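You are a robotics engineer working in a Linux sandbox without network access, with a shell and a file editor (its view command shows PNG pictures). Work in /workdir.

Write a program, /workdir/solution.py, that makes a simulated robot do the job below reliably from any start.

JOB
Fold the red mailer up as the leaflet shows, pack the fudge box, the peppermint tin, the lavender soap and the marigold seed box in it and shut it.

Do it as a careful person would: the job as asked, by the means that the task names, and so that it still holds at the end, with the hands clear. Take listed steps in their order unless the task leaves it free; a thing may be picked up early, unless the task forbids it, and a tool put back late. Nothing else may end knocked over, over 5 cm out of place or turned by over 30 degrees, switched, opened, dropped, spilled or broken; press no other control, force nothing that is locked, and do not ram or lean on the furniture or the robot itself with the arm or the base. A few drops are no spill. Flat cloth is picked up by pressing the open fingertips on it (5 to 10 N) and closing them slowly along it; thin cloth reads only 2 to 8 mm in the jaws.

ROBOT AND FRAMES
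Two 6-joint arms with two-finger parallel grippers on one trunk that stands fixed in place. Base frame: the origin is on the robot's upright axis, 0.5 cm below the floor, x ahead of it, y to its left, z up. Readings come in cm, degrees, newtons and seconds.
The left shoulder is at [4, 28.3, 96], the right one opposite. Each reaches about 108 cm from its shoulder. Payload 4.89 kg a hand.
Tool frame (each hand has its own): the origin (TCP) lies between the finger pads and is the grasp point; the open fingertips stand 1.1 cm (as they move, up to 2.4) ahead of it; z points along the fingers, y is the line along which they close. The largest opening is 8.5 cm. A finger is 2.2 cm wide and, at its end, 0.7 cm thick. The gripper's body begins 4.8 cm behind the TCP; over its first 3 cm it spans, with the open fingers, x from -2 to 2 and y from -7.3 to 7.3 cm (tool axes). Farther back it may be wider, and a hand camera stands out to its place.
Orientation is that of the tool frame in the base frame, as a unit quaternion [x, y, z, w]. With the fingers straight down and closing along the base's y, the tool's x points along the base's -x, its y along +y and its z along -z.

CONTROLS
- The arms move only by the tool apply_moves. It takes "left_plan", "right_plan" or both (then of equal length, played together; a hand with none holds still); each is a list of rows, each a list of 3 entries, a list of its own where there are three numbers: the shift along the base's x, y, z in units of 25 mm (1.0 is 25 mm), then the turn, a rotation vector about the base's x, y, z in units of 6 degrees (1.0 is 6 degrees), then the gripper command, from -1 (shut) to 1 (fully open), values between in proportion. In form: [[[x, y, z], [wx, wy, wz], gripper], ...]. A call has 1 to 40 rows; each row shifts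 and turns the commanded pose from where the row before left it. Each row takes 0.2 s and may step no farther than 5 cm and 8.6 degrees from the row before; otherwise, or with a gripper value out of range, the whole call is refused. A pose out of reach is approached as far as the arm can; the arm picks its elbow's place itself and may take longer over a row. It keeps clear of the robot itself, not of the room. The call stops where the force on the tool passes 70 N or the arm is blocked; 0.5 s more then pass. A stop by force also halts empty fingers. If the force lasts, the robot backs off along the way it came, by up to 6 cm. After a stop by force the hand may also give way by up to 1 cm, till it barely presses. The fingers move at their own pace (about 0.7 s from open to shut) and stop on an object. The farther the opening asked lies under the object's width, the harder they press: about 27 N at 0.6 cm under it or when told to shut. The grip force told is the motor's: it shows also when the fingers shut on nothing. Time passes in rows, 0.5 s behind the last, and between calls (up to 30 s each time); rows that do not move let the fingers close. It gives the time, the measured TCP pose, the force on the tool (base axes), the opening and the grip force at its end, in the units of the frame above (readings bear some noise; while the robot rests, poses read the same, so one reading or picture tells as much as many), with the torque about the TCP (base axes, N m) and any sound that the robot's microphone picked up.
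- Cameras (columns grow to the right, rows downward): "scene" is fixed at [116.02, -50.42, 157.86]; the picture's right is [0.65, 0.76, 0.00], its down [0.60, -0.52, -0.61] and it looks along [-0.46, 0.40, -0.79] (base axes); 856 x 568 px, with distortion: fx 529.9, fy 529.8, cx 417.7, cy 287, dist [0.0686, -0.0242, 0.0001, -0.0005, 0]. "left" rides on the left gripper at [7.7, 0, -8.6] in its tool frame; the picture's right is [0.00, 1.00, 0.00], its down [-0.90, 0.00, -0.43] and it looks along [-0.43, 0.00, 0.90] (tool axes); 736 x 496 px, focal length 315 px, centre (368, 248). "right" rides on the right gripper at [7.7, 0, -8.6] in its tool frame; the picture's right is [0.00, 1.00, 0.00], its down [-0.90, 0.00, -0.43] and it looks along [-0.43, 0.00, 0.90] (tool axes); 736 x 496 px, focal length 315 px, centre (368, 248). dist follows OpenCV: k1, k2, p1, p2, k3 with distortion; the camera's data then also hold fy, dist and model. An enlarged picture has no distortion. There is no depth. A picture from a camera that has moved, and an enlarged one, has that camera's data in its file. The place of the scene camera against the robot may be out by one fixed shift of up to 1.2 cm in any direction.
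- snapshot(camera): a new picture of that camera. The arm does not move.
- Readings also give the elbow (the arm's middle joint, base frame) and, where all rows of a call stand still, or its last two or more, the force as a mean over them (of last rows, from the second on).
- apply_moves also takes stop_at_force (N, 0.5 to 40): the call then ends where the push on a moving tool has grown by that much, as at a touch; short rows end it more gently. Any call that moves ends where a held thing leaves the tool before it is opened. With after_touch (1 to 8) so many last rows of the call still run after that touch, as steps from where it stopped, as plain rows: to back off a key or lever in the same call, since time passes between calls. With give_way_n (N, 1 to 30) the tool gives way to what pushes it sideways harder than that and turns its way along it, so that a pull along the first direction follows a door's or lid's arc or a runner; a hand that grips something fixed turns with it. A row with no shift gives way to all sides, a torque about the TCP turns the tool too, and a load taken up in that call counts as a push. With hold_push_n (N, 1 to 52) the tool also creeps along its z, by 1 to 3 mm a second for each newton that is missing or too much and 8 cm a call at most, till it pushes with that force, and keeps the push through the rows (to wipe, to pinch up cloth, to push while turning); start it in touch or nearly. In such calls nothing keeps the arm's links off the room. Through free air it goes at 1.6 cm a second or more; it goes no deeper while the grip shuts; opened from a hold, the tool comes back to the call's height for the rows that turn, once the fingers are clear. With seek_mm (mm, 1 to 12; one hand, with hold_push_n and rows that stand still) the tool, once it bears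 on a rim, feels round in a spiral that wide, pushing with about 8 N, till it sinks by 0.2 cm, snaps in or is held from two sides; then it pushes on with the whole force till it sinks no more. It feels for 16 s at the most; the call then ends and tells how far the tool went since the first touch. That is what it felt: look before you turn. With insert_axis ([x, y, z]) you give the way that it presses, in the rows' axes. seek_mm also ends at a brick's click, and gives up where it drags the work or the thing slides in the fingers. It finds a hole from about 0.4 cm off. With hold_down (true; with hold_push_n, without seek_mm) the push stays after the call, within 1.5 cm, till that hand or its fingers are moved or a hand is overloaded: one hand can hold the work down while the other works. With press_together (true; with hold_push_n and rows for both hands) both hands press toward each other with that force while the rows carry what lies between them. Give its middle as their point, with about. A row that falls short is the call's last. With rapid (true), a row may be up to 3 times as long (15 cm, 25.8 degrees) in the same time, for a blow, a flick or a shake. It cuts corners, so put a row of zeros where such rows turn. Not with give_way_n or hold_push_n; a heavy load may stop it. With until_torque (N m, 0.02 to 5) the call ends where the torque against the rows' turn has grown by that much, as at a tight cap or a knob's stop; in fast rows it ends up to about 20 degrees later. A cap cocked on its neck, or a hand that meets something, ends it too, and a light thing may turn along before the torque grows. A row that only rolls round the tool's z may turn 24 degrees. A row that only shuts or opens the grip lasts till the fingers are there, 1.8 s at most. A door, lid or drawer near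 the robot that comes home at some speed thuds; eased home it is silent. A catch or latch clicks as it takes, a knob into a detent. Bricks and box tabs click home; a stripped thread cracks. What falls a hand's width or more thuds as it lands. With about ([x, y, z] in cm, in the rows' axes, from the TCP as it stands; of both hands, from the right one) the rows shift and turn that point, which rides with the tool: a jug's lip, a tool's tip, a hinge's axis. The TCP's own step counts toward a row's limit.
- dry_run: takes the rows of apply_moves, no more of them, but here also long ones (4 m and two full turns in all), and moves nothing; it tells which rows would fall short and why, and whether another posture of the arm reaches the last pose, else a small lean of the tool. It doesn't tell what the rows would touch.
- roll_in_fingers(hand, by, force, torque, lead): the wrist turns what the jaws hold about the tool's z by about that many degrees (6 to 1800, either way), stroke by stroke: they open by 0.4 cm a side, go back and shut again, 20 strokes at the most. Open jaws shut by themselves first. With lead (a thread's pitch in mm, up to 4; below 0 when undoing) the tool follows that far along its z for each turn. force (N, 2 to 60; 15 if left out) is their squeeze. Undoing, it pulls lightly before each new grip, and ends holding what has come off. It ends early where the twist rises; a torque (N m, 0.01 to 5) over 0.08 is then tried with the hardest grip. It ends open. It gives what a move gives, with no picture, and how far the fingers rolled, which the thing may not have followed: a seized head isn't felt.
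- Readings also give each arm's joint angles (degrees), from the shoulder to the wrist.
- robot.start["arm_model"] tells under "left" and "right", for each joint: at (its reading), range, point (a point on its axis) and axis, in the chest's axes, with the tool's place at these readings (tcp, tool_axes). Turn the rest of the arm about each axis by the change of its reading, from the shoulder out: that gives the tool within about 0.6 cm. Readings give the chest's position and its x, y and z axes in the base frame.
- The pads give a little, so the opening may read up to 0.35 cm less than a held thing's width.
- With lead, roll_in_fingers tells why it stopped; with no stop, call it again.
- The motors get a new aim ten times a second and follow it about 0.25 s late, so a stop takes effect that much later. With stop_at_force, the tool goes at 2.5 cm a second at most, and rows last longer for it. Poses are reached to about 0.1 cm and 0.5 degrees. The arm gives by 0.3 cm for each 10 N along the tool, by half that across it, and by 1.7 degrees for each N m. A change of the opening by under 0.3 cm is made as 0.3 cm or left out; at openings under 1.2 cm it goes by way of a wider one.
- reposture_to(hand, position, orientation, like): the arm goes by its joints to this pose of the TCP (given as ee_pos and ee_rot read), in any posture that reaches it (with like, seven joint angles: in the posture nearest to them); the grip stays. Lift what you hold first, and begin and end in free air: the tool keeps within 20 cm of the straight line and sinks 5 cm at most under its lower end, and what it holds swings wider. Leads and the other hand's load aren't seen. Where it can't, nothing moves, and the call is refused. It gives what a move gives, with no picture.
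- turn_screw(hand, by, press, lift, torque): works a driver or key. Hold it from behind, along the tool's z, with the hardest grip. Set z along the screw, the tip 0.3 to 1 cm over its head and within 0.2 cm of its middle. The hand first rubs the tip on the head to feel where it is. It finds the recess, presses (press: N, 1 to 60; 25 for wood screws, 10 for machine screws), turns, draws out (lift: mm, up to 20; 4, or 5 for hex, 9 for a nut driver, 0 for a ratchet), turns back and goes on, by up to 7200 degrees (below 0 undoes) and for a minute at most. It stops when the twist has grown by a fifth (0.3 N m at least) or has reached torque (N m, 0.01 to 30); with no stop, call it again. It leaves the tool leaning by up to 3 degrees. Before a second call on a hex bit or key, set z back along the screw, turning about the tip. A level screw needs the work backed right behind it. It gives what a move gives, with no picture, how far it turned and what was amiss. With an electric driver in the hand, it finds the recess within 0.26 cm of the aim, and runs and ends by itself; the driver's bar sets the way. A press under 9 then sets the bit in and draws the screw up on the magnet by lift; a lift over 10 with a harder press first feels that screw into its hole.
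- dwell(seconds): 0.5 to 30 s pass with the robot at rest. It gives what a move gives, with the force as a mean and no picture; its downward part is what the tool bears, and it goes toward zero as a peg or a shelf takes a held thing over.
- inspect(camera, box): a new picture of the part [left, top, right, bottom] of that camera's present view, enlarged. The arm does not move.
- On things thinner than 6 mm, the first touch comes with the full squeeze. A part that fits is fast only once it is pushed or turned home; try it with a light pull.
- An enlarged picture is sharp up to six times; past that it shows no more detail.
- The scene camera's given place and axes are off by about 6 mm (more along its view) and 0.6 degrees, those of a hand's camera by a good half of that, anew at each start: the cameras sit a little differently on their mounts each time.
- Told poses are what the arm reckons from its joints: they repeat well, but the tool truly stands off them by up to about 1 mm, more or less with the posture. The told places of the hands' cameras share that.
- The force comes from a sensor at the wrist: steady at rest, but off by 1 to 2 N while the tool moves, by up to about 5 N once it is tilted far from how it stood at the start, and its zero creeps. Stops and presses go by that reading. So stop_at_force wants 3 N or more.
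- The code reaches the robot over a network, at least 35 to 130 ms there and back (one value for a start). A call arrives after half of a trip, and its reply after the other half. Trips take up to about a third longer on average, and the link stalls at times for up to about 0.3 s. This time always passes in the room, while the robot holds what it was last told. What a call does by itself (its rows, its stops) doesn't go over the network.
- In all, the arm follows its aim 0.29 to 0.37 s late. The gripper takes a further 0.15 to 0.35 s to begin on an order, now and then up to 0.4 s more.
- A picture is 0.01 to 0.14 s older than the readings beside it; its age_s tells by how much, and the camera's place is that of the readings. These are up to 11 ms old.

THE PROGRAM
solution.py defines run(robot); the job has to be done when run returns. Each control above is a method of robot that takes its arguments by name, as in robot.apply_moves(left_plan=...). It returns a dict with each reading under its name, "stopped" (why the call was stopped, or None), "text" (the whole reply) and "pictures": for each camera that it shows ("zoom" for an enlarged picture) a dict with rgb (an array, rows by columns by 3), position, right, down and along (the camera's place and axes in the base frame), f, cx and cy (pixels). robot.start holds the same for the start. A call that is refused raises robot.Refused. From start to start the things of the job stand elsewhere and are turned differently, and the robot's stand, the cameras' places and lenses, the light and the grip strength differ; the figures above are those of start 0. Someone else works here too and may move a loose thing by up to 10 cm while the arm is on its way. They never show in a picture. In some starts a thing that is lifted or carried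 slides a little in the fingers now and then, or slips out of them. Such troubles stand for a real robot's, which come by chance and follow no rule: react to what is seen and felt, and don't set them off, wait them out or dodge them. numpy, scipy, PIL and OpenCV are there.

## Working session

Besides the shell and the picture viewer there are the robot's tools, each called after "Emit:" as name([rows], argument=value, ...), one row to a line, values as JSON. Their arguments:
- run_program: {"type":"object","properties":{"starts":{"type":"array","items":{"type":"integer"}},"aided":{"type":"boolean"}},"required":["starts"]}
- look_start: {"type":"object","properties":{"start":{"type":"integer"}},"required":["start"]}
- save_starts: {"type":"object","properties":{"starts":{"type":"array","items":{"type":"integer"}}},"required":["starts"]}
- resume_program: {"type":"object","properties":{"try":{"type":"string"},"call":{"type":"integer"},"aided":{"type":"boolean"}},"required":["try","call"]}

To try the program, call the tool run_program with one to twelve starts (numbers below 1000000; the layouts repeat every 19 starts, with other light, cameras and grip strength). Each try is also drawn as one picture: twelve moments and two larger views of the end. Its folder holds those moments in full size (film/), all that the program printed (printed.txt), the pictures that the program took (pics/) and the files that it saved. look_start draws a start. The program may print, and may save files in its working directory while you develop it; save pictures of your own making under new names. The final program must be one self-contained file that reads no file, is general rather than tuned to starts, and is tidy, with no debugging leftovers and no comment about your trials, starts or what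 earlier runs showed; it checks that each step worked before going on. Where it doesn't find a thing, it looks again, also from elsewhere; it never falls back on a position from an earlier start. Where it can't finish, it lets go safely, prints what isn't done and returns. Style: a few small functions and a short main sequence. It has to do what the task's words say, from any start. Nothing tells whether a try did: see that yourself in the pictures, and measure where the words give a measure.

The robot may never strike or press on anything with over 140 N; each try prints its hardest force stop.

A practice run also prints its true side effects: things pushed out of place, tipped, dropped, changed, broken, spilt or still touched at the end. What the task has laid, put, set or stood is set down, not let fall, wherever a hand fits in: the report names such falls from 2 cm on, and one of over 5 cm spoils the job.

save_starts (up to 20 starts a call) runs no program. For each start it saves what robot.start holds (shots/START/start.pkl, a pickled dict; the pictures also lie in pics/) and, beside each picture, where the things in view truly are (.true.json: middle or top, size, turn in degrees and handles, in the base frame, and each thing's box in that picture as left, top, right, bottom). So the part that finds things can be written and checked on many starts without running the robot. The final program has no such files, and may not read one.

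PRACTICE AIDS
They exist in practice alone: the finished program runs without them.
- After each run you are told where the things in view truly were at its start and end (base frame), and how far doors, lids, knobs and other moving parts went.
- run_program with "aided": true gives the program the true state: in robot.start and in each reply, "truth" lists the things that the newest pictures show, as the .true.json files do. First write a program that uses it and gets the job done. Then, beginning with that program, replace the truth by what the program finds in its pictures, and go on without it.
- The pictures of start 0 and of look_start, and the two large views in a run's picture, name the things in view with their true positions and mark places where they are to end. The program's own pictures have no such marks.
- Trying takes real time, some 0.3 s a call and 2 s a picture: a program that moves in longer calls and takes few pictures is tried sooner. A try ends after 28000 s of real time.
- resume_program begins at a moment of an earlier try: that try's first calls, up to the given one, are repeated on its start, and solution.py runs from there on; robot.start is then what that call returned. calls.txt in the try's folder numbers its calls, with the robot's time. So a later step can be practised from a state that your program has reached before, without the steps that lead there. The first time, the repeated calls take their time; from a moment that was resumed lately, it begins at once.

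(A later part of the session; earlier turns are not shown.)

```bash
cd /workdir; cat src/h_goods.py
```

```text
# ---------------------------------------------------------------- handling the goods

class Load(NamedTuple):
    """A good in a hand; the good's frame is the place where it was picked up."""
    side: int
    good: Good
    grasp: Pose


def may_lie_at(room, name, spot):
    """Whether a spot is on the table, within reach and not taken by another good."""
    return (room.table_gap(spot) > -5 and room.leaflet_gap(spot) > 1
            and min(norm(spot - arm_base(side)) for side in SIDES) < 116
            and all(norm(spot - other.origin) > 3 for other in room.goods.values() if other.name != name))


def sight(room, views, name):
    """Note where the pictures show a good; tells whether they do.  One that is where it was is believed sooner."""
    before, finds = room.goods.get(name), []
    for view in views:
        for doubt, rough, outline in sightings(view, name, room.mailer.origin[2]):
            if doubt < 2.3 and may_lie_at(room, name, rough.origin):
                good, oddness = fit_good(rough, view, outline)
                expected = before is not None and norm(good.origin - before.origin) < 2.5
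                finds.append((np.hypot(doubt, oddness) - 0.5 * expected, good))
    doubt, good = min(finds, key=lambda find: find[0], default=(np.inf, None))
    if doubt < 2.15:
        room.goods[name] = good
    return doubt < 2.15


def search(room, name):
    if not any(sight(room, views, name) for views in look_around(room)):
        raise Trouble(f"the {name} was not found")


def grasp(good, turn=0, skew=0, lean=20):
    """The jaws across a good, in its frame; a hand that leans far takes it by the near end."""
    length, width = good.size[:2] if turn % 180 == 0 else good.size[1::-1]
    point = heading(turn) * (length / 2 - 1.6) * (lean > 20) + (0.45 + 1.1 * sin(lean)) * Z
    return tip(point, tool(heading(turn + skew), lean * heading(turn + skew)), width)


def awkwardness(room, side, poses, name):
    """The cost of coming down on a good, for each of the grasping poses in the base frame."""
    poses = stacked(poses)
    return sum(room.strain(side, pose) + room.crowding(side, pose.opened(np.minimum(poses.w + 2.6, OPEN)), skip=name)
               for pose in (poses, poses.raised(6)))


def best_grasp(room, good, plain):
    """Awkwardness, side and pose of the best grasp; only the plain ones fit into the mailer."""
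    turns = (0, 180) if plain or good.size[0] > 7.1 else (0, 90, 180, 270)
    kinds = list(product(turns, [0], [20]) if plain else product(turns, (0, -12, 12, -24, 24), (20, 0, 34, 44, 54)))
    poses, choices = [grasp(good, *kind) for kind in kinds], []
    for side in SIDES:
        costs = awkwardness(room, side, map(good.world, poses), good.name)
        for cost, pose, (turn, skew, lean) in zip(costs, poses, kinds):
            way = unwound(side, good.world(pose)) - unwound(side, room.rig.aim[side])
            bother = 4 * abs(sin(turn)) + abs(lean - 20) / 10 + norm(way[:3]) / 40 + norm(way[3:]) / 90
            bother += abs(skew) * (2 if good.name in CARTONS else 0.15)
            choices.append((cost + bother, cost, side, pose))
    return min(choices, key=lambda choice: choice[0])[1:]


def squeeze_firmly(hand, width):
    """Close the jaws on a rigid good; tells whether they found it."""
    for under in (0.4, 0.8, 1.2):
        hand.go(hand.aim.opened(width - under))
        hand.wait(1)
        if hand.holds(8):
            return True
    return False


def squeeze_lightly(hand, width):
    """Close the jaws on a carton till they just press; tells whether they found it.

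    They are never asked for a full millimetre less than they read, as that would make them drive hard.
    """
    wide, opening = hand.aim, max(hand.aim.w - 1.9, width + 0.7)
    while opening > width - 0.8:
        hand.go(wide.opened(opening))
        hand.wait(1)
        if hand.holds(1 if hand.measured.w - opening > 0.045 else 2):
            return True
        opening = min(hand.measured.w - 0.07, opening - 0.01)
        hand.go(wide)
    return False


def look_closely(room, side, good, pose):
    """Look for a good from behind its grasp, and if need be from straight above, with only the table behind it."""
    above = [tip(10 * Z - 5 * heading(turn), tool(heading(turn)), OPEN) for turn in range(0, 360, 60)]
    easy = awkwardness(room, side, map(good.world, above), good.name) < 8
    for station in (pose.backed(5).raised(5).opened(OPEN), *compress(above, easy)):
        room.hand(side, good).travel(station)
        if sight(room, room.look(NAME[side]), good.name):
            return True
    return False


def pick_up(room, name, plain):
    """Take a good, looking once more from close by; tells whether a hand holds it."""
    before = room.goods[name]
    _, side, pose = best_grasp(room, before, plain)
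    rest(room, -side)
    if not look_closely(room, side, before, pose):
        search(room, name)
        return False
    good = room.goods[name]
    _, best_side, pose = best_grasp(room, good, plain)
    hand = room.hand(side, good)
    if best_side != side or norm(good.origin - before.origin) > 3:
        return False
    hand.travel(pose.raised(4).opened(OPEN))
    slant = 3.5 * abs(pose.R[0, 1] * pose.R[1, 1])  # How much wider a good is when it is taken askew.
    wide = min(OPEN, pose.w + slant + 2.6)
    hand.go(pose.opened(wide), step=0.5, stop_at_force=6)
    squeeze = squeeze_lightly if name in CARTONS else squeeze_firmly
    if hand.measured.p[2] < pose.p[2] + 0.6 and squeeze(hand, pose.w):
        room.rig.load = Load(side, room.goods.pop(name), pose)
        hand.go(hand.aim.raised(1.5), step=0.8)
        return True
    hand.go(hand.aim.opened(wide).raised(6))
    return False


def set_down(room, frame, path, leeway=1.5):
    """Carry the load along a path, lower it to the last pose or till it touches, and let go.

    Tells whether it arrived; a good that has slipped out is taken to lie under the hand.
    """
    side, good, grasp_pose = room.rig.load
    hand = room.hand(side, frame)
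    path = [pose.opened(hand.aim.w) for pose in path]
    if hand.holds():
        hand.travel(path[0])
    if hand.holds():
        hand.go(*path[1:], path[-1].raised(-0.5), step=0.35, stop_at_force=4)
    arrived, seated = hand.holds(), norm(hand.measured.p - path[-1].p) < leeway
    if arrived and not seated:
        hand.go(hand.aim.raised(1), path[0].raised(2), step=1.5)
        raise Trouble(f"the {good.name} met something on its way")
    now = room.rig.aim[side]
    yaw = bearing(now.R[:, 1]) - bearing(grasp_pose.R[:, 1])
    origin = vec(*(now.p - rot(Z, yaw) @ grasp_pose.p)[:2], good.origin[2])
    room.rig.load, room.goods[good.name] = None, Good(good.name, origin, yaw, good.size)
    hand.go(hand.aim.opened(min(OPEN, hand.measured.w + 1)))
    hand.go(hand.aim.raised(3), step=1.5)
    if arrived:
        hand.go(hand.aim._replace(p=path[0].p).raised(2), step=1.5)
    return arrived


def free_spot(room, good, side, pose, zone):
    """A frame on the table, clear of a zone and of the other goods, from which a good is easily taken."""
    spots = map_points(good.origin[2])[::2, ::2][room.table[::2, ::2] > 4]
    spots = spots[spots[:, 0] > 25]
    cost = norm(spots - good.origin) / 8
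    cost += shortfall(room.table_gap(spots) - 7) + shortfall(room.leaflet_gap(spots) - 10)
    gap = cKDTree(zone[:, :2]).query(spots[:, :2])[0]
    cost += 3 * shortfall(gap - 9) + shortfall(gap - 14) / 8 + shortfall(norm(spots - room.work_spot) - 31) / 8
    for other in room.goods.values():
        cost += shortfall(norm(spots - other.origin) - 12)
    nearest = np.argsort(cost)[:400]
    frames = [Frame(spot, bearing(arm_base(side) - spot) + 180 * (pose.R[0, 0] < 0)) for spot in spots[nearest]]
    plain = grasp(good, 180 * (pose.R[0, 0] < 0))
    cost = cost[nearest] + sum(awkwardness(room, side, [frame.world(each) for frame in frames], good.name)
                               for each in (pose, plain.shifted(-3 * plain.R[:, 0] * [1, 1, 0])))
    return frames[cost.argmin()]


def move_aside(room, name, zone):
    """Try once to put a good on a free spot."""
    if pick_up(room, name, plain=False):
        side, good, pose = room.rig.load
        set_down(room, free_spot(room, good, side, pose, zone), [pose.raised(1.5), pose])


def clear_zone(room, zone):
    """Move the goods off these points of the table; tells whether any lay there."""
    tree = cKDTree(zone[:, :2])
    for attempt in range(12):
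        in_way = [name for name, good in room.goods.items() if tree.query(good.cloud()[:, :2])[0].min() < 2.5]
        if not in_way:
            return attempt > 0
        move_aside(room, in_way[0], zone)
    raise Trouble("the goods could not be moved out of the way")


def way_in(good, s):
    """The path of a hand that lays a good on the mailer's left or right stack, tilted away from the side wall."""
    slot = Frame(vec(3.3 * s, 0.5, CARD), -90)
    pose = slot.world(grasp(good)).swung(slot.origin, Y, -10 * s).raised(0.35)
    entry = pose.shifted(-1.1 * Y).raised(WALL_TOP + 1.5)
    return [entry.shifted(-8 * Y), entry, entry.raised(-3), pose.raised(2), pose]


def lies_inside(room, name, side):
    """Look into the mailer for a good's colour."""
    room.hand(side).travel(tip(vec(0, -1, 13), tool(-Y, -12 * Y), OPEN))
    (view,) = room.look(NAME[side])
    mouth = view.silhouette([room.mailer.outward(grid([-8, 8], [-5, 5], [WALL_TOP]))])
    return ndimage.binary_opening(coloured_like(view, name) & mouth, iterations=4).sum() > 800


def pack(room, name, s):
    for _ in range(10):
        good = room.goods[name]
        if (abs(room.mailer.inward(good.origin)[:2]) < [12, 10]).all() and lies_inside(room, name, 1):
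            break
        if best_grasp(room, good, plain=True)[0] > 8:
            move_aside(room, name, room.mailer.cloud())
        elif pick_up(room, name, plain=True):
            hand, path = room.hand(room.rig.load.side), way_in(room.rig.load.good, s)
            if hand.holds():
                hand.travel(path[0].opened(hand.aim.w))
                locate(room)
            if set_down(room, room.mailer, path, leeway=3.6):
                break
            rest(room)
            sight(room, room.look(), name)
    else:
        raise Trouble(f"the {name} could not be packed")
    del room.goods[name]
```

```bash
cd /workdir; cat src/e_things.py
```

```text
def fold_angle(views, mailer, name, leaflet):
    """Of the angles at which the mailer's outline fits the red in the pictures, the one closest to the expected."""
    angles = np.arange(-60 if "ear" in name[0] else 0, 115, 3)
    match = np.zeros(len(angles))
    for view in views:
        shapes = [view.silhouette(outline for outline, _ in mailer.panels({name: angle}).values()) for angle in angles]
        shown = np.any(shapes, 0) & (view.red_share > 0.2) & (view.value > 0.1)
        if shown.sum() > 100:
            red = shown & (view.red_share > 0.55 * np.median(view.red_share[shown]))
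            votes = np.where(red, 1, -1 * ((view.value > 0.25) & ~view.robot))
            votes[view.silhouette([leaflet.outward(on_leaflet([-22, 22], [0, 31]))])] = 0
            pixel_area = max(view.scale(mailer.panels()[name][0].mean(0)), 1) ** -2
            match += [votes[shape].sum() * pixel_area for shape in shapes]
    likely = angles[match >= match.max() - 3]
    return likely[abs(likely - mailer.angles[name]).argmin()]


def map_table(views, mailer, leaflet):
    """For each point of the map, how far inside the table's edge it lies."""
    points, votes = map_points(mailer.origin[2]), 0
    for view in views:
        coloured = (view.saturation > 0.2) & (view.red_share < 0.25) & ~view.robot
        votes += view.sample(view.pale - 2.0 * coloured, points) * (1 if view.camera == "scene" else 0.3)
    near = (leaflet.inward(points)[..., 1] < 12) & (norm(points - mailer.origin) < 62)
    seen = ndimage.binary_opening((votes > 0.5) & near, np.ones((3, 3)))
    parts, _ = ndimage.label(seen)
    beside = cKDTree(mailer.cloud()).query(points)[0] < 4
    touching = [part for part in np.unique(parts[beside]) if part and (parts == part).sum() > 150]
    if not touching:
        raise Trouble("the table was not found")
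    top = np.zeros(seen.shape, np.uint8)
    cv2.fillConvexPoly(top, cv2.convexHull(np.int32(np.argwhere(np.isin(parts, touching))[:, ::-1])), 1)
    return ndimage.distance_transform_edt(top) - ndimage.distance_transform_edt(1 - top) + 0.5 - top


# ---------------------------------------------------------------- the goods in pictures

# Range of hues, usual hue and brightness against the table.
GOODS = {"fudge box": (8, 44, 25, 0.55), "peppermint tin": (125, 190, 158, 0.7),
         "lavender soap": (232, 290, 259, 0.85), "marigold seed box": (28, 68, 46, 0.95)}
CARTONS = ("fudge box", "marigold seed box")


class Good(Frame):
    """One of the things to pack: a block with its length along x."""

    def __init__(self, name, origin, yaw=0.0, size=(6.5, 4.1, 1.9)):
        super().__init__(origin, yaw)
        self.name, self.size = name, np.array(size)

    def corners(self):
        return self.outward(grid([-0.5, 0.5], [-0.5, 0.5], [0, 1]) * self.size)

    def cloud(self):
        return self.outward(grid(np.linspace(-0.5, 0.5, 7), np.linspace(-0.5, 0.5, 5), [0.5, 1]) * self.size)


def plain_areas(view, colour, z):
    """The pixels of a colour that belong to large even surfaces, such as the floor."""
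    shades = np.log(view.rgb + 0.1)
    slope = norm(np.dstack([ndimage.gaussian_gradient_magnitude(shades[..., k], 1.0) for k in range(3)]))
    parts, _ = ndimage.label(ndimage.binary_opening(colour & (slope < max(0.02, 2.5 * np.median(slope)))))
    largest_good = 60 * (view.picture["f"] / (view.place()[0][2] - z)) ** 2
    return ndimage.binary_dilation((np.bincount(parts.ravel()) > largest_good)[parts] & (parts > 0), iterations=2)


def coloured_like(view, name):
    low, high = GOODS[name][:2]
    reds = view.red_share[(view.red_share > 0.3) & (view.value > 0.3)]
    return ((view.hue > low) & (view.hue < high) & (view.saturation > (0.22 if high < 90 else 0.14))
            & (view.value > 0.1) & (view.red_share < (0.65 * np.median(reds) if len(reds) > 500 else 0.35)))


def patches(view, name, z):
    """The solid patches of a good's colour, and for the tin also the thin rim that is left where its lid glares."""
    colour = coloured_like(view, name)
    colour = ndimage.binary_closing(colour & ~plain_areas(view, colour, z), iterations=3)
    for mask in [ndimage.binary_opening(colour, iterations=3)] + [colour] * (name == "peppermint tin"):
        parts, _ = ndimage.label(mask, np.ones((3, 3)))
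        yield from (parts == label for label in np.flatnonzero(np.bincount(parts.ravel()) > 60)[1:])


def sightings(view, name, z):
    """The patches of a good's colour and size in a picture, as (doubt, good, outline in pixels)."""
    hue, brightness = GOODS[name][2:]
    for patch in patches(view, name, z):
        outline = cv2.convexHull(np.int32(np.argwhere(patch)[:, ::-1]))[:, 0]
        middle, sides, turn = cv2.minAreaRect(np.float32(view.on_plane(outline, z + 1)[:, :2]))
        length, width = max(sides), min(sides)
        if 4.5 < length < 12 and 3 < width < 9:
            around = ndimage.binary_dilation(patch, iterations=10) & ~ndimage.binary_dilation(patch, iterations=4)
            shade = np.median(view.value[patch]) / np.percentile(view.value[around], 85)
            hollow = max(0, 1 - ndimage.binary_fill_holes(patch).sum() / cv2.contourArea(outline))
            doubt = norm([(length - 7.2) / 2, (width - 5) / 2, hollow * (8 if name in CARTONS else 2),
                          (np.median(view.hue[patch]) - hue) / 10, (shade - brightness) / 0.25])
            yield doubt, Good(name, vec(*middle, z), turn + 90 * (sides[0] < sides[1])), outline


def fit_good(good, view, outline):
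    """The block whose silhouette best matches an outline in a picture, and how unlike a good that makes it."""
    directions = np.array([heading(angle)[:2] for angle in range(0, 360, 6)]).T

    def block(values):
        return Good(good.name, vec(*values[:2], good.origin[2]), values[2], values[3:])

    def misfit(values):
        gaps = (view.project(block(values).corners()) @ directions).max(0) - (outline @ directions).max(0) - 0.7
        return np.r_[gaps / view.scale(good.origin), (values[3:] - good.size) * [0.15, 0.25, 0.8]]

    fit = min((least_squares(misfit, [*good.origin[:2], good.yaw + turn, *good.size], loss="soft_l1", f_scale=0.1)
               for turn in (0, 45, 90, 135)), key=lambda fit: fit.cost)
    return block(fit.x), norm([*(fit.x[3:] - [6.3, 3.9, 1.9]) / [0.9, 0.7, 0.8], fit.fun[:-3].std() / 0.2])
```

```bash
cd /workdir; ls runs/100_start265/pics/*.png | sed -n '60,76p'; cat my/mont.py | head -20
```

```text
runs/100_start265/pics/402_right.png
runs/100_start265/pics/426_scene.png
runs/100_start265/pics/427_left.png
runs/100_start265/pics/428_right.png
runs/100_start265/pics/431_left.png
runs/100_start265/pics/434_left.png
runs/100_start265/pics/437_scene.png
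runs/100_start265/pics/438_left.png
runs/100_start265/pics/439_right.png
runs/100_start265/pics/442_left.png
runs/100_start265/pics/445_left.png
runs/100_start265/pics/448_scene.png
runs/100_start265/pics/449_left.png
runs/100_start265/pics/450_right.png
runs/100_start265/pics/453_left.png
runs/100_start265/pics/460_left.png
runs/100_start265/pics/463_left.png
import sys
from PIL import Image
out=sys.argv[1]; nc=int(sys.argv[2]); sc=float(sys.argv[3])
ims=[Image.open(f).convert('RGB') for f in sys.argv[4:]]
ims=[im.resize((int(im.width*sc),int(im.height*sc)),Image.LANCZOS) for im in ims]
w=max(i.width for i in ims);h=max(i.height for i in ims)
W=Image.new('RGB',(w*nc,h*((len(ims)+nc-1)//nc)))
for k,im in enumerate(ims): W.paste(im,((k%nc)*w,(k//nc)*h))
W.save(out)
```

```bash
cd /workdir; grep -nE 'sight|#|TROUBLE|STOP|SOUND' runs/100_start272/log.txt | cut -c1-200
```

```text
1:#0 finding the things call 0 t=0
3:  sight p6 fudge True [45.7  1.5] 256 e[-1. -3.] -0 ds[-0.4 -0.1 -0.1] tilt0
4:  sight p6 peppe True [ 40.3 -15.3] 27 e[-3.  2.] -1 ds[-0.3 -0.  -0.1] tilt0
5:  sight p6 laven True [96.9 -1.6] 340 e[3. 2.] -1 ds[-0.2 -0.1 -0.1] tilt0
6:  sight p6 marig True [94.  13.1] 193 e[-3. -1.] 0 ds[ 0.  -0.1  0.1] tilt0
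7:#1 the front wall call 17 t=35
12:  sight p7 fudge True [45.5  1.4] 78 e[3. 0.] -2 ds[-0.5 -0.1 -0.2] tilt0
18:  sight p20 marig True [94.3 12.9] 14 e[1. 3.] -1 ds[-0.3 -0.  -0. ] tilt0
24:#2 the back wall call 214 t=374
36:#3 the left ears call 268 t=473
41:#4 the right ears call 298 t=541
46:#5 raising the right side call 328 t=608
51:#6 raising the left side call 357 t=666
53:  sight p71 marig True [42.2 22.9] 152 e[1. 0.] -0 ds[-0.2  0.  -0. ] tilt0
57:#7 locking the right side call 454 t=834
61:#8 locking the left side call 505 t=950
65:#9 the right lid wing call 544 t=1042
70:#10 the left lid wing call 569 t=1091
75:#11 the tuck flap call 594 t=1140
81:#12 packing the fudge box call 621 t=1191
82:  sight p105 fudge True [32.1 17.1] 65 e[2. 1.] 0 ds[-0.3 -0.1 -0.1] tilt0
86:#13 packing the peppermint tin call 691 t=1314
87:  sight p110 peppe True [ 40.  -15.2] 26 e[-1. -0.] 0 ds[-0.6 -0.1  0.2] tilt0
90:#14 packing the lavender soap call 717 t=1365
91:  sight p115 laven True [97.4 -1.5] 339 e[-1. -0.] 0 ds[-0.5 -0.1 -0.2] tilt0
92:  STOP 727 pack/move_aside/set_down/travel stopped in row 5 (left hand): the held thing left the tool; 
93:  sight p116 laven True [91.   0.7] 337 e[-1. -0.] -0 ds[-0.4 -0.1 -0.2] tilt0
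96:#15 packing the marigold seed box call 764 t=1457
97:  sight p121 marig True [32.1  5.1] 305 e[-1. -1.] 0 ds[-0.2  0.   0. ] tilt0
100:#16 shutting the lid call 834 t=1582
```

```bash
cd /workdir; P=runs/100_start265/pics; python3 my/mont.py /tmp/m.png 2 0.8 $P/431_left.png $P/434_left.png $P/437_scene.png $P/453_left.png $P/460_left.png $P/463_left.png
```

```text
(no output)
```

View /tmp/m.png

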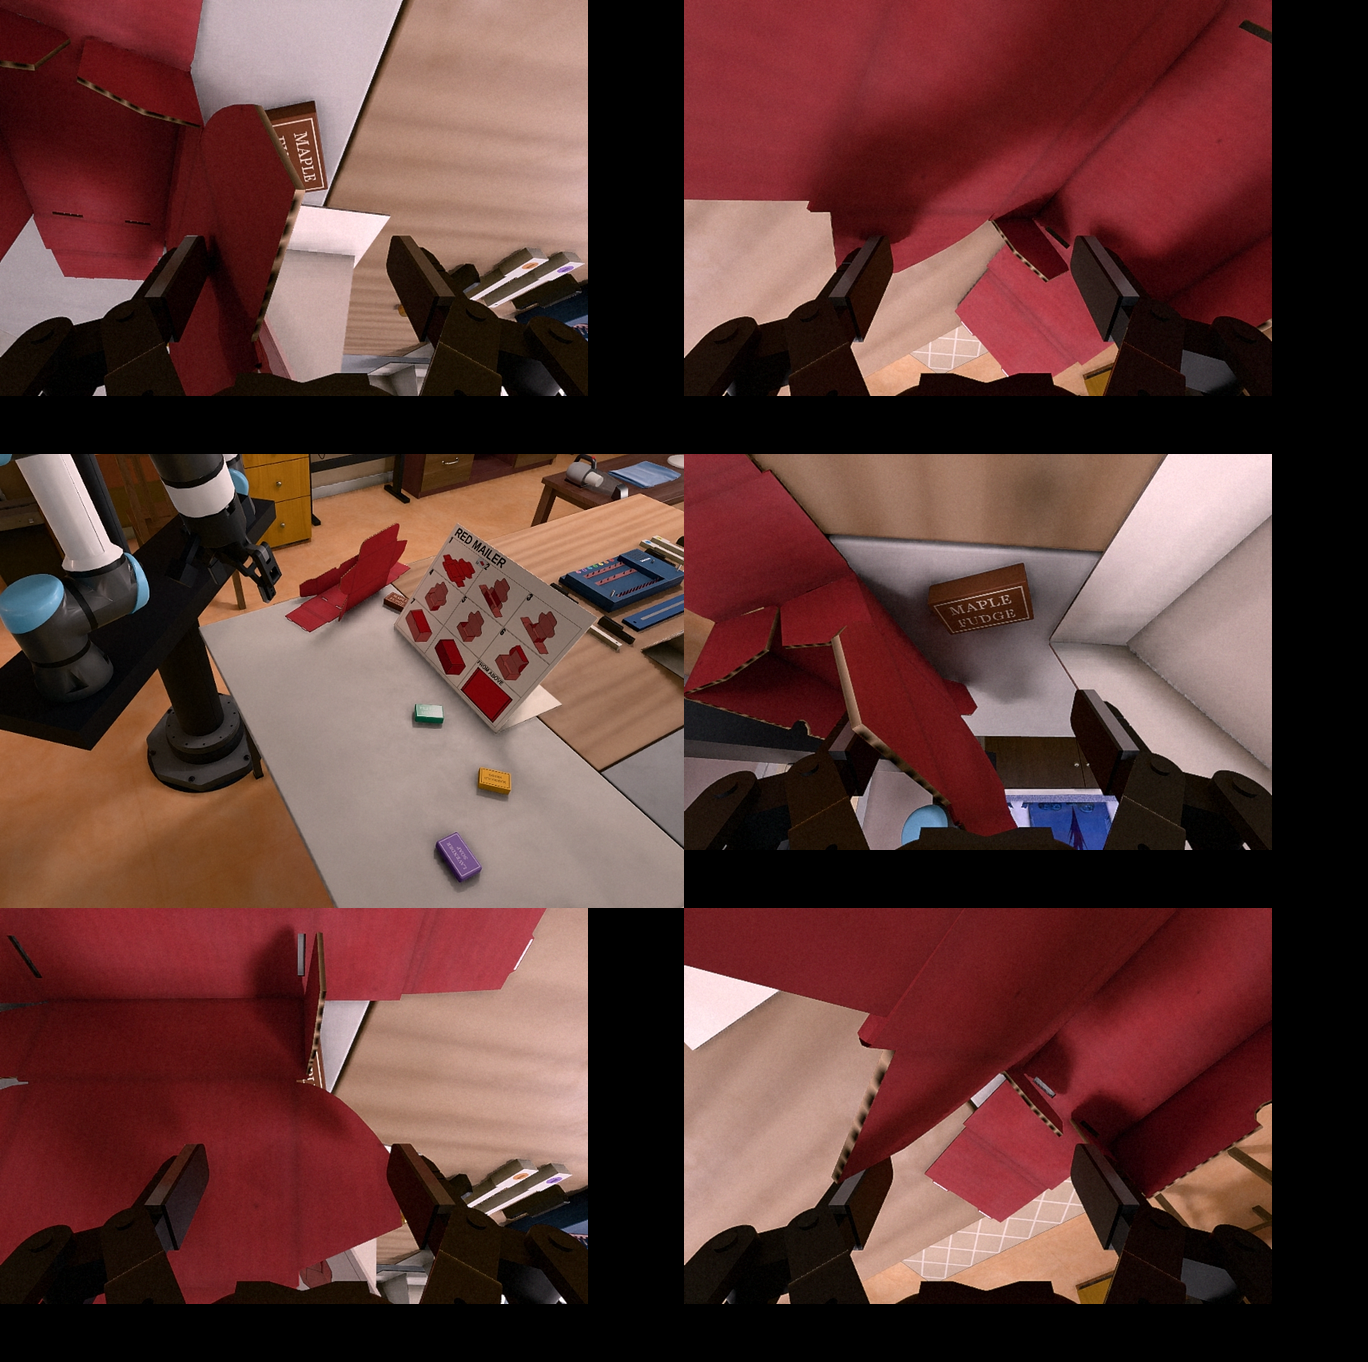

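```bash
cd /workdir; cat my/tr.sh; sh my/tr.sh 100 272 17 75 | cut -c1-170
```

```text
# tr.sh RUN START FROM TO
awk -v a=$3 -v b=$4 '$1>=a && $1<=b' /workdir/runs/$(printf %03d $1)_start$2/trace.txt | sed 's/  */ /g; s/\[ /[/g; s/ \]/]/g; s/_stage//; s/hold_at\///; s/approach\/travel/appr/; s/wait\/wait/wait/; s/[lr]\[[-0-9. ]* [34][0-9]\.[0-9]*\] F\[[-0-9 ]*\] w8\.[0-9]* //g; s/^\([0-9]*\) [a-z_\/]*\/\([a-z_]*\/[a-z_]*\) /\1 \2 /'
17 travel/wait e[1 1 0] -1 
18 look_closely/travel r[-24.7 -3.9 12.6] F[0 -1 1] w8.53 e[1 1 0] -1 
19 travel/wait r[-24.7 -3.9 12.6] F[0 0 1] w8.53 e[1 1 0] -1 
21 pick_up/travel r[-25.1 -2.3 7.] F[1 -1 1] w8.53 e[1 1 0] -1 
22 travel/wait r[-25.1 -2.3 7.] F[0 0 1] w8.53 e[1 1 0] -1 
23 move_aside/pick_up r[-25.1 -2.3 3.] F[1 0 1] w6.73 e[1 1 0] -1 
24 pick_up/squeeze_lightly r[-25.1 -2.3 3.] F[1 0 0] w4.84 e[1 1 0] -1 
25 squeeze_lightly/wait r[-25.1 -2.3 3.] F[0 0 0] w4.84 e[1 1 0] -1 
26 pick_up/squeeze_lightly r[-25.1 -2.3 3.] F[0 0 1] w6.73 e[1 1 0] -1 
27 pick_up/squeeze_lightly r[-25.1 -2.3 3.] F[1 0 0] w4.84 e[1 1 0] -1 
28 squeeze_lightly/wait r[-25.1 -2.3 3.] F[1 0 0] w4.84 e[1 1 0] -1 
29 pick_up/squeeze_lightly r[-25.1 -2.3 3.] F[0 0 1] w6.73 e[1 1 0] -1 
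30 pick_up/squeeze_lightly r[-25.1 -2.3 3.] F[0 0 0] w4.71 e[1 1 0] -1 
31 squeeze_lightly/wait r[-25.1 -2.3 3.] F[0 0 0] w4.71 e[1 1 0] -1 
32 pick_up/squeeze_lightly r[-25.1 -2.3 3.] F[0 0 1] w6.73 e[1 1 0] -1 
33 pick_up/squeeze_lightly r[-25.1 -2.3 3.] F[0 0 0] w4.65 e[1 1 0] -1 
34 squeeze_lightly/wait r[-25.1 -2.3 3.] F[1 0 1] w4.65 e[1 1 0] -1 
35 pick_up/squeeze_lightly r[-25.1 -2.3 3.] F[0 0 0] w6.73 e[1 1 0] -1 
36 pick_up/squeeze_lightly r[-25.1 -2.3 3.] F[0 0 1] w4.65 e[1 1 0] -1 
37 squeeze_lightly/wait r[-25.1 -2.3 3.] F[0 0 0] w4.65 e[1 1 0] -1 
38 pick_up/squeeze_lightly r[-25.1 -2.3 3.] F[1 0 0] w6.73 e[1 1 0] -1 
39 pick_up/squeeze_lightly r[-25.1 -2.3 3.] F[0 -1 1] w4.65 e[1 1 0] -1 
40 squeeze_lightly/wait r[-25.1 -2.3 3.] F[0 0 0] w4.65 e[1 1 0] -1 
41 pick_up/squeeze_lightly r[-25.1 -2.3 3.] F[0 0 0] w6.73 e[1 1 0] -1 
42 pick_up/squeeze_lightly r[-25.1 -2.3 3.] F[0 0 0] w4.53 e[1 1 0] -1 
43 squeeze_lightly/wait r[-25.1 -2.3 3.] F[0 0 1] w4.53 e[1 1 0] -1 
44 pick_up/squeeze_lightly r[-25.1 -2.3 3.] F[0 0 1] w6.73 e[1 1 0] -1 
45 pick_up/squeeze_lightly r[-25.1 -2.3 3.] F[0 0 0] w4.43 e[1 1 0] -1 
46 squeeze_lightly/wait r[-25.1 -2.3 3.] F[0 -1 1] w4.43 e[1 1 0] -1 
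47 pick_up/squeeze_lightly r[-25.1 -2.3 3.] F[1 0 1] w6.73 e[1 1 0] -1 
48 pick_up/squeeze_lightly r[-25.1 -2.3 3.] F[0 0 0] w4.31 e[1 1 0] -1 
49 squeeze_lightly/wait r[-25.1 -2.3 3.] F[0 0 1] w4.31 e[1 1 0] -1 
50 pick_up/squeeze_lightly r[-25.1 -2.3 3.] F[0 0 1] w6.73 e[1 1 0] -1 
51 pick_up/squeeze_lightly r[-25.1 -2.3 3.] F[0 0 1] w4.25 e[1 1 0] -1 
52 squeeze_lightly/wait r[-25.1 -2.3 3.] F[0 0 1] w4.25 e[1 1 0] -1 
53 pick_up/squeeze_lightly r[-25.1 -2.3 3.] F[0 0 0] w6.73 e[1 1 0] -1 
54 pick_up/squeeze_lightly r[-25.1 -2.3 3.] F[1 0 1] w4.25 e[1 1 0] -1 
55 squeeze_lightly/wait r[-25.1 -2.3 3.] F[0 0 0] w4.25 e[1 1 0] -1 
56 pick_up/squeeze_lightly r[-25.1 -2.3 3.] F[0 0 0] w6.73 e[1 1 0] -1 
57 pick_up/squeeze_lightly r[-25.1 -2.3 3.] F[0 0 0] w4.25 e[1 1 0] -1 
58 squeeze_lightly/wait r[-25.1 -2.3 3.] F[0 0 1] w4.25 e[1 1 0] -1 
59 pick_up/squeeze_lightly r[-25.1 -2.3 3.] F[0 0 0] w6.73 e[1 1 0] -1 
60 pick_up/squeeze_lightly r[-25.1 -2.3 3.] F[0 0 1] w4.15 g1 e[1 1 0] -1 
61 squeeze_lightly/wait r[-25.1 -2.3 3.] F[0 -1 1] w4.15 g1 e[1 1 0] -1 
62 pick_up/squeeze_lightly r[-25.1 -2.3 3.] F[0 -1 1] w6.76 e[1 1 0] -1 
63 pick_up/squeeze_lightly r[-25.1 -2.3 3.] F[1 -1 1] w4.12 g2 e[1 1 0] -1 
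64 squeeze_lightly/wait r[-25.1 -2.3 3.] F[0 0 1] w4.15 g2 e[1 1 0] -1 
65 holds/wait r[-25.1 -2.3 3.] F[0 0 1] w4.12 g1 e[1 1 0] -1 
66 holds/wait r[-25.1 -2.3 3.] F[0 0 0] w4.12 g2 e[1 1 0] -1 
67 holds/wait r[-25.1 -2.3 3.] F[0 0 1] w4.12 g2 e[1 1 0] -1 
68 move_aside/pick_up r[-25.1 -2.3 4.4] F[1 0 0] w4.12 g2 e[1 1 0] -1 
69 set_down/travel r[-42.9 8.2 4.4] F[1 0 0] w4.12 g2 e[1 1 0] -1 
70 travel/wait r[-42.9 8.2 4.4] F[1 0 0] w4.12 g2 e[1 1 0] -1 
71 move_aside/set_down r[-43. 8.2 2.9] F[1 0 1] w4.12 g1 e[1 1 0] -1 
72 move_aside/set_down r[-43. 8.2 2.9] F[0 0 1] w5.12 e[1 1 0] -1 
73 move_aside/set_down r[-43. 8.2 5.9] F[1 1 0] w5.12 e[1 1 0] -1 
74 move_aside/set_down r[-43. 8.2 6.5] F[0 1 0] w5.12 e[1 1 0] -1 
75 rest/travel e[1 1 0] -1 
```

```bash
cd /workdir; sh my/tr.sh 100 272 668 870 | grep -vE 'wait |squeeze_lightly|travel' | cut -c1-150; sh my/tr.sh 100 272 668 692 | cut -c1-150 | head -16
```

```text
680 pack/set_down l[-2.8 -0.4 6.2] F[1 -1 -1] w4.12 g2 e[1 -1 0] -0 
681 pack/set_down l[-2.8 -0.2 3.2] F[1 -1 0] w4.12 g4 e[1 -1 0] -0 
682 pack/set_down l[-2.8 -0.2 3.2] F[1 -1 -1] w5.15 e[1 -1 0] -0 
683 pack/set_down l[-2.8 -0.2 6.2] F[0 0 -2] w5.15 e[1 -1 0] -0 
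684 pack/set_down l[-2.8 -9.4 13.7] F[1 -1 -1] w5.15 e[1 -1 0] -0 
697 pack/pick_up r[-2.4 -19.4 3.] F[0 1 -1] w6.48 e[1 -1 0] -0 
698 pick_up/squeeze_firmly r[-2.4 -19.4 3.] F[0 1 0] w4.0 g17 e[1 -1 0] -0 
700 pack/pick_up r[-2.4 -19.3 4.5] F[0 1 -2] w4.0 g17 e[1 -1 0] -0 
708 pack/set_down r[-2.8 -0.5 6.3] F[0 0 0] w4.0 g17 e[0 -2 0] 0 
709 pack/set_down r[-2.8 -0.3 5.5] F[0 0 0] w4.0 g16 e[0 -2 0] 0 
710 pack/set_down r[-2.8 -0.3 5.5] F[0 1 0] w5.05 e[0 -2 0] 0 
711 pack/set_down r[-2.8 -0.3 8.5] F[0 0 -2] w5.05 e[0 -2 0] 0 
712 pack/set_down r[-2.8 -9.4 13.7] F[0 1 -1] w5.05 e[0 -2 0] 0 
723 move_aside/pick_up l[20.6 33.1 2.9] F[2 0 -1] w7.04 e[0 -2 0] 0 
724 pick_up/squeeze_firmly l[20.6 33.1 2.9] F[2 0 -1] w4.53 g17 e[0 -2 0] 0 
726 move_aside/pick_up l[20.6 33.2 4.3] F[2 0 -2] w4.53 g17 e[0 -2 0] 0 
735 move_aside/set_down l[13.9 29.2 4.5] F[2 0 -1] w5.05 e[0 -2 0] 0 
736 move_aside/set_down l[13.9 29.2 7.4] F[2 0 -1] w5.05 e[0 -2 0] 0 
742 pack/pick_up l[16.9 30.7 2.9] F[2 0 -1] w7.04 e[0 -2 0] 0 
743 pick_up/squeeze_firmly l[16.9 30.7 2.9] F[2 0 -1] w4.53 g17 e[0 -2 0] 0 
745 pack/pick_up l[16.9 30.7 4.3] F[2 0 -2] w4.53 g17 e[0 -2 0] 0 
753 pack/set_down l[2.8 -0.4 6.2] F[2 0 -1] w4.53 g17 e[1 -1 0] -0 
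754 pack/set_down l[2.8 -0.2 3.5] F[2 0 0] w4.53 g17 e[1 -1 0] -0 
755 pack/set_down l[2.8 -0.2 3.5] F[2 0 -1] w5.55 e[1 -1 0] -0 
756 pack/set_down l[2.8 -0.2 6.5] F[2 -1 -1] w5.55 e[1 -1 0] -0 
757 pack/set_down l[2.8 -9.4 13.6] F[2 0 -2] w5.55 e[1 -1 0] -0 
770 pack/pick_up l[-23.7 -12. 2.9] F[2 0 -1] w6.85 e[1 -1 0] -0 
815 pack/pick_up l[-23.8 -12. 4.4] F[2 0 -2] w4.15 g2 e[1 -1 0] -0 
823 pack/set_down l[2.8 -0.5 6.2] F[1 -1 -1] w4.15 g2 e[0 -2 0] -0 
824 pack/set_down l[2.8 -0.2 5.3] F[1 -1 -1] w4.25 g4 e[0 -2 0] -0 
825 pack/set_down l[2.8 -0.2 5.4] F[1 0 -1] w5.27 e[0 -2 0] -0 
826 pack/set_down l[2.8 -0.2 8.4] F[1 -1 -1] w5.27 e[0 -2 0] -0 
827 pack/set_down l[2.8 -9.4 13.6] F[2 0 -1] w5.27 e[0 -2 0] -0 
835 press/appr l[-11.4 -2. 11.6] F[2 0 -1] w1.43 e[0 -2 0] -0 
840 lid/press l[-11.3 -2. 8.8] F[2 0 -1] w1.43 e[0 -1 0] -0 
841 lid/press l[-11.3 -2. 7.2] F[1 -1 19] w1.71 g8 e[0 -1 0] -0 
842 close_lid/appr l[-11.3 -2. 7.2] F[1 -2 19] w1.71 g8 r[-3.4 9. 25.7] F[1 -1 -1] w5.74 e[0 -1 0] -0 
847 lid/close_lid l[-11.3 -1.9 7.2] F[1 -1 19] w1.71 g8 r[-3.5 6.7 20.4] F[1 0 -1] w5.42 e[1 0 0] -0 l=3
848 lid/close_lid l[-11.3 -1.9 7.2] F[1 -1 19] w1.71 g8 r[-3.5 -2.7 14.2] F[1 1 1] w5.12 g1 e[1 0 0] -0 l=51 tf=56
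849 lid/close_lid l[-11.3 -1.9 7.2] F[1 0 19] w1.71 g8 r[-3.5 -2.9 13.3] F[-2 -5 4] w3.25 g2 e[1 0 0] -0 l=54 tf=119
850 lid/close_lid l[-11.3 -1.9 7.2] F[1 -1 19] w1.71 g8 r[-3.5 -4.5 10.6] F[-1 -2 2] w3.63 g2 e[1 0 0] -0 l=71 tf=108
851 lid/close_lid l[-11.3 -1.9 7.2] F[1 -1 19] w1.71 g8 r[-3.5 -4.5 10.5] F[1 3 1] w4.0 g2 e[1 0 0] -0 tf=102
852 lid/close_lid l[-11.3 -1.9 7.2] F[1 -1 19] w1.71 g8 r[-3.5 -4.9 10.] F[-1 3 3] w4.77 g2 e[1 0 0] -0 
853 lid/close_lid l[-11.3 -1.9 7.2] F[1 -1 19] w1.71 g8 r[-3.5 -5.3 9.4] F[-1 1 3] w5.74 g1 e[1 0 0] -0 l=74
854 lid/close_lid l[-11.3 -1.9 7.2] F[1 -1 19] w1.71 g8 r[-3.4 -5.8 8.7] F[-1 0 0] w6.51 e[1 0 0] -0 l=77
855 lid/close_lid l[-11.3 -1.9 7.2] F[1 -1 19] w1.71 g7 r[-3.4 -5.9 7.9] F[0 0 3] w6.57 g1 e[1 0 0] -0 l=83 tf=96
856 lid/close_lid l[-11.3 -1.9 7.2] F[1 -1 19] w1.71 g9 r[-3.4 -6. 6.7] F[0 1 5] w6.57 g1 e[1 0 0] -0 l=92 tf=88
858 lid/close_lid l[-11.3 -1.9 7.2] F[1 -1 19] w1.71 g8 r[-3.5 -5.9 8.2] F[0 1 -1] w6.51 e[1 0 0] -0 
859 lid/close_lid l[-11.3 -1.9 7.2] F[1 -1 19] w1.71 g8 r[-3.5 -6. 17.2] F[0 1 -1] w6.51 e[1 0 0] -0 
860 lid/release l[-11.3 -1.9 10.4] F[2 0 -2] w1.95 r[-3.5 -5.9 17.2] F[0 1 -1] w6.51 e[1 0 0] -0 
668 travel/wait l[-2.8 -9.3 11.5] F[1 -1 -1] w4.12 g1 e[1 -1 0] 0 
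672 holds/wait l[-2.8 -9.3 11.5] F[0 -1 -1] w4.12 g1 e[1 -1 0] -0 
673 holds/wait l[-2.8 -9.3 11.5] F[0 -1 -1] w4.12 g1 e[1 -1 0] -0 
674 holds/wait l[-2.8 -9.3 11.5] F[0 -1 -1] w4.12 g1 e[1 -1 0] -0 
675 set_down/travel l[-2.8 -9.3 11.6] F[0 -1 -1] w4.12 e[1 -1 0] -0 
676 travel/wait l[-2.8 -9.3 11.6] F[0 -1 -1] w4.12 g1 e[1 -1 0] -0 
677 holds/wait l[-2.8 -9.3 11.6] F[1 -1 -1] w4.12 g1 e[1 -1 0] -0 
678 holds/wait l[-2.8 -9.3 11.6] F[0 -1 -1] w4.12 g1 e[1 -1 0] -0 
679 holds/wait l[-2.8 -9.3 11.6] F[0 -1 -1] w4.12 g1 e[1 -1 0] -0 
680 pack/set_down l[-2.8 -0.4 6.2] F[1 -1 -1] w4.12 g2 e[1 -1 0] -0 
681 pack/set_down l[-2.8 -0.2 3.2] F[1 -1 0] w4.12 g4 e[1 -1 0] -0 
682 pack/set_down l[-2.8 -0.2 3.2] F[1 -1 -1] w5.15 e[1 -1 0] -0 
683 pack/set_down l[-2.8 -0.2 6.2] F[0 0 -2] w5.15 e[1 -1 0] -0 
684 pack/set_down l[-2.8 -9.4 13.7] F[1 -1 -1] w5.15 e[1 -1 0] -0 
685 rest/travel e[1 -1 0] -0 
686 travel/wait e[1 -1 0] -0 
```

```bash
cd /workdir; cat src/i_place.py
```

```text
# ---------------------------------------------------------------- finding and moving the mailer

def survey(room):
    """Find the mailer, the leaflet, the table and the goods."""
    views = [room.view(camera, room.rig.robot.start) for camera in CAMERAS]
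    for more in look_around(room):
        views += more
        mailer = find_blank(views, range(66, 84, 4))
        if mailer and fit_mailer(views, mailer, PANELS, height_doubt=5, calibrate=True) > 200:
            room.mailer, room.leaflet = mailer, find_leaflet(views, mailer.origin[2])
        if room.leaflet:
            break
    else:
        raise Trouble("the mailer or its leaflet was not found")
    room.table = map_table(views, room.mailer, room.leaflet)
    feel_table(room)
    for name in GOODS:
        if not sight(room, views, name):
            search(room, name)


def locate(room, views=None):
    """Measure the mailer's place anew; gives how far it was off."""
    mailer, views = room.mailer, views or room.look()
    before, angles = mailer.panels()["floor"][0], mailer.angles
    steady = [name for name in PANELS if not angles.get("back") or name in ("floor", "front") or name[0] == "outer"
              or name[0] in ("top", "inner") and angles.get(("outer", name[1]), 0) in (0, 90)]
    rough = follow_mailer(views, mailer) if any(angles.values()) else find_blank(views, mailer.origin[2:]) or mailer
    elsewhere = Mailer(rough.origin, rough.yaw, angles)
    here, there = fit_mailer(views, mailer, steady, (0.8, 0.4)), fit_mailer(views, elsewhere, steady)
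    if there > 1.1 * here + 20:
        mailer.origin, mailer.yaw = elsewhere.origin, elsewhere.yaw
    elif here < 15:
        raise Trouble("the mailer is not where it was expected")
    return norm(mailer.panels()["floor"][0] - before).max()


def feel_table(room):
    """Touch the blank to learn the table's height."""
    side = min(SIDES, key=lambda side: norm(arm_base(side) - room.mailer.origin))
    hand, touch = room.hand(side), tip(CARD * Z, overview(room, side).R)
    hand.travel(touch.raised(8))
    locate(room)
    hand.go(touch.raised(1.5))
    if not hand.go(touch.raised(-1.5), step=0.2, stop_at_force=4):
        raise Trouble("the table was not felt")
    room.mailer.origin[2] += hand.measured.p[2] - touch.p[2]
    hand.go(touch.raised(5))


def overview(room, side, turn=0):
    """A pose from which a hand's camera looks down on the mailer from the side of its own arm."""
    camera = heading(bearing(room.mailer.inward(arm_base(side))) + turn)
    poses = [tip(distance * camera + vec(0, 2, 17), tool(camera)) for distance in range(10, 35, 4)]
    return poses[np.argmin(room.strain(side, stacked(map(room.mailer.world, poses))) + np.arange(len(poses)))]


def calibrate(room):
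    """Measure the blank and the cameras' errors from several sides."""
    views = []
    for side in SIDES:
        rest(room, -side)
        for turn in (-50, 50):
            room.hand(side).travel(overview(room, side, turn))
            views += room.look(NAME[side])
    rest(room)
    locate(room)
    fit_mailer(views + room.look("scene"), room.mailer, PANELS, calibrate=True)


class Needs(NamedTuple):
    """What a stage asks of the mailer's place.

    `work` lists a working hand's side and poses with the other hand's holding pose, if any.
    The table has to bear the spots in `borne`; its edge must not run through those in `pried`.
    """
    work: list
    borne: tuple = ()
    pried: tuple = ()


def work_cost(room, origins, axes, side, poses, hold):
    """The strain on the arms of one piece of work, for each of several places of the mailer."""
    placed = {k: Pose(origins + p @ axes.T, axes @ R, w)
              for k, each in ((side, poses), (-side, [hold])) if each[0] for p, R, w in [stacked(each)]}
    cost = sum(room.strain(k, each).max(1) for k, each in placed.items())
    return 2 * (cost + shortfall(arm_gap(placed).min(1) - 2.5) if hold else cost)


def drag_cost(room, origins, turn, side, grip):
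    """The strain on an arm that pinches the mailer and slides it, for each of several places."""
    mailer, parts = room.mailer, np.linspace(0, 1, 2 + abs(turn) // 12)
    poses = stacked(Frame(mailer.origin, mailer.yaw + part * turn).world(grip) for part in parts)
    return 2 * room.strain(side, poses.shifted(parts[:, None] * (origins - mailer.origin))).max(1)


def best_place(room, needs):
    """Cost and frame of the place on the table that best meets these needs."""
    mailer, best = room.mailer, (1000, room.mailer)
    (side, _, grip), pinched = needs.work[0], mailer.angles.get("front", 0) > 50
    borne, pried = np.array([*needs.borne, *PANELS["floor"][3]]), np.reshape(needs.pried, (-1, 3))
    body = mailer.inward(mailer.cloud())[::5]
    footprint = cKDTree(body[:, :2])
    for turn in sorted((turn for turn in range(-180, 180, 6) if abs(wrap(mailer.yaw + turn + 60)) < 90), key=abs):
        origins = mailer.origin + grid(np.arange(-30, 19, 2), np.arange(-30, 49, 2), [0])[:, None]
        axes = rot(Z, mailer.yaw + turn)
        cost = abs(turn) / 30 + norm(origins[:, 0] - mailer.origin) / 10
        cost += (cost > 0) * (2 if pinched else 8)
        cost += (norm(origins[:, 0, :2] - [56, 0]) / 12) ** 2 + (wrap(mailer.yaw + turn + 60) / 30) ** 2
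        cost += shortfall(room.leaflet_gap(origins + body @ axes.T).min(1) - 4)
        cost += 2 * shortfall(room.table_gap(origins + borne @ axes.T) - 4).sum(1)
        cost += 2 * shortfall(abs(room.table_gap(origins + pried @ axes.T)) - 4).sum(1)
        for good in room.goods.values():
            cost += 2 * (footprint.query(((good.origin - origins[:, 0]) @ axes)[:, :2])[0] < 6)
        for work in needs.work:
            origins, cost = origins[cost < best[0]], cost[cost < best[0]]
            cost += work_cost(room, origins, axes, *work)
        if pinched:
            cost += drag_cost(room, origins, turn, -side, grip)
        if (cost < best[0]).any():
            best = cost.min(), Frame(origins[cost.argmin(), 0], mailer.yaw + turn)
    return best


def lies_at(mailer, place):
    return norm((mailer.origin - place.origin)[:2]) < 1.3 and abs(wrap(mailer.yaw - place.yaw)) < 4


def slide_cost(room, frames):
    """For each frame, how near the mailer comes to the leaflet and to falling off the table."""
    body = room.mailer.inward(room.mailer.cloud())
    return np.array([4 * shortfall(room.leaflet_gap(frame.outward(body)).min() - 2.5)
                     + shortfall(room.table_gap(frame.outward(body.mean(0))) - 9) for frame in frames])


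def slides(room, place):
    """Ways for the mailer to a place, as lists of frames: straight, or bowed to or from the leaflet."""
    mailer, pivot = room.mailer, vec(0, 5)
    start, end, turn = mailer.outward(pivot), place.outward(pivot), wrap(place.yaw - mailer.yaw)
    for bow in (0, -4, -8, 4):
        yield [Frame(start + part * (end - start) + bow * sin(180 * part) * room.leaflet.axes[:, 1]
                     - rot(Z, mailer.yaw + part * turn) @ pivot, mailer.yaw + part * turn)
               for part in np.linspace(0, 1, 19)]


def swept(room, frames, needs):
    """The points that the mailer passes over, and those where the hands then come low."""
    body = room.mailer.inward(room.mailer.cloud())
    centres = np.vstack([arm_balls(side, stacked(map(frames[-1].world, poses)))[0] for side, poses, _ in needs.work])
    return np.vstack([frame.outward(body) for frame in frames] + [centres[centres[..., 2] < room.mailer.origin[2] + 5]])


def in_corner(frame, side, corner, camera, slack=0.2):
    """Shut fingertips on the table in a nook between the blank's side flap and ear, in the base frame."""
    point = frame.outward(corner * (vec(14.85, 6.9) + slack))
    home = (arm_base(side) - point) * [1, 1, 0]
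    R = tool(frame.axes @ camera, home / norm(home) * np.clip(2.3 * (norm(home) - 84), 0, 30))
    return tip(point + abs(R[2, :2]) @ [1.1, 0.7] * Z, R)


def plan_push(room, place):
    """The frames through which the blank can be pushed towards a place, and each hand's nook and camera side."""
    plans = []
    for (rank, frames), swap, end in product(enumerate(slides(room, place)), SIDES, SIDES):
        cost, nooks, poses = slide_cost(room, frames), {}, {}
        for side in SIDES:
            options = [(side, side * swap * vec(1, end), camera) for camera in (-Y, Y)]
            paths = [stacked([in_corner(frame, *option) for frame in frames]) for option in options]
            strains = [room.strain(side, path) for path in paths]
            k = np.argmin(np.sum(strains, 1))
            nooks[side], poses[side] = options[k], paths[k]
            cost += strains[k] + shortfall(room.table_gap(paths[k].p + 2.4 * paths[k].R[..., 2]) - 2)
        cost += shortfall(arm_gap(poses) - 4)
        count = (np.maximum.accumulate(cost) < 30).sum()
        # Each diagonal pair of nooks has the longer lever for one way of turning.
        weak = end * wrap(place.yaw - room.mailer.yaw) > 10
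        total = cost[:count].max(initial=0) + cost.mean() + rank / 2 + 4 * weak - 10 * count
        plans.append((total, frames[:count], nooks))
    return min(plans, key=lambda plan: plan[0])[1:]


def push_along(room, frames, nooks):
    """Feel for the table in both nooks, and push the blank through the frames for as long as it keeps up."""
    def follow(way, slack):  # Slowly, since the fingertips rub on the table.
        rig.move({side: [in_corner(frame, *nook, slack).raised(height[side]) for frame in way]
                  for side, nook in nooks.items()}, step=0.7)

    rig, mailer, height = room.rig, room.mailer, dict.fromkeys(SIDES, -0.3)
    follow([mailer], 0.9)
    height = {side: height[side] + room.hand(side).lag[2] - 0.07 for side in SIDES}
    follow([mailer], 0.2)
    for part in np.array_split(frames, 1 + len(frames) // 7):
        follow(part, 0.2)
        mailer.origin, mailer.yaw = part[-1].origin, part[-1].yaw
        if locate(room) > 3:
            break
    height = dict.fromkeys(SIDES, 0.2)
    follow(part[-1:], 0.7)
    rig.move({side: [rig.aim[side].raised(6)] for side in SIDES})


def push_blank(room, needs):
    """Slide the flat blank between the fingertips of both hands to a place that meets the needs."""
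    for _ in range(8):
        place = best_place(room, needs)[1]
        if lies_at(room.mailer, place):
            clear_zone(room, swept(room, [room.mailer], needs))
            return
        frames, nooks = plan_push(room, place)
        if len(frames) < 2:
            raise Trouble("the blank is out of reach")
        clear_zone(room, swept(room, frames, needs))
        rest(room)
        for side, nook in nooks.items():
            room.hand(side, WORLD).travel(in_corner(room.mailer, *nook, 0.9).raised(3))
        if locate(room) < 0.8:
            push_along(room, frames, nooks)
    raise Trouble("the blank could not be pushed into place")


def hold_at(room, needs):
    """Pinch a wall, slide the mailer to a place that meets the needs, and hold it down there."""
    side, _, grip = needs.work[0]
    holder, place = room.hand(-side), best_place(room, needs)[1]

    def best_slide():
        return min(slides(room, place), key=lambda frames: (
            slide_cost(room, frames) + room.strain(-side, stacked(frame.world(grip) for frame in frames))).sum())

    clear_zone(room, swept(room, best_slide(), needs))
    rest(room, side)
    holder.pinch(grip)
    room.rig.move({-side: [frame.world(grip) for frame in best_slide()[::3]]}, step=2, turn=4)
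    room.mailer.origin, room.mailer.yaw = place.origin, place.yaw
    # A weak grip needs the table's help; a strong one would make the card judder on it.
    holder.go(grip.raised(-0.3 if holder.grip < 45 else 0))
    return holder
```

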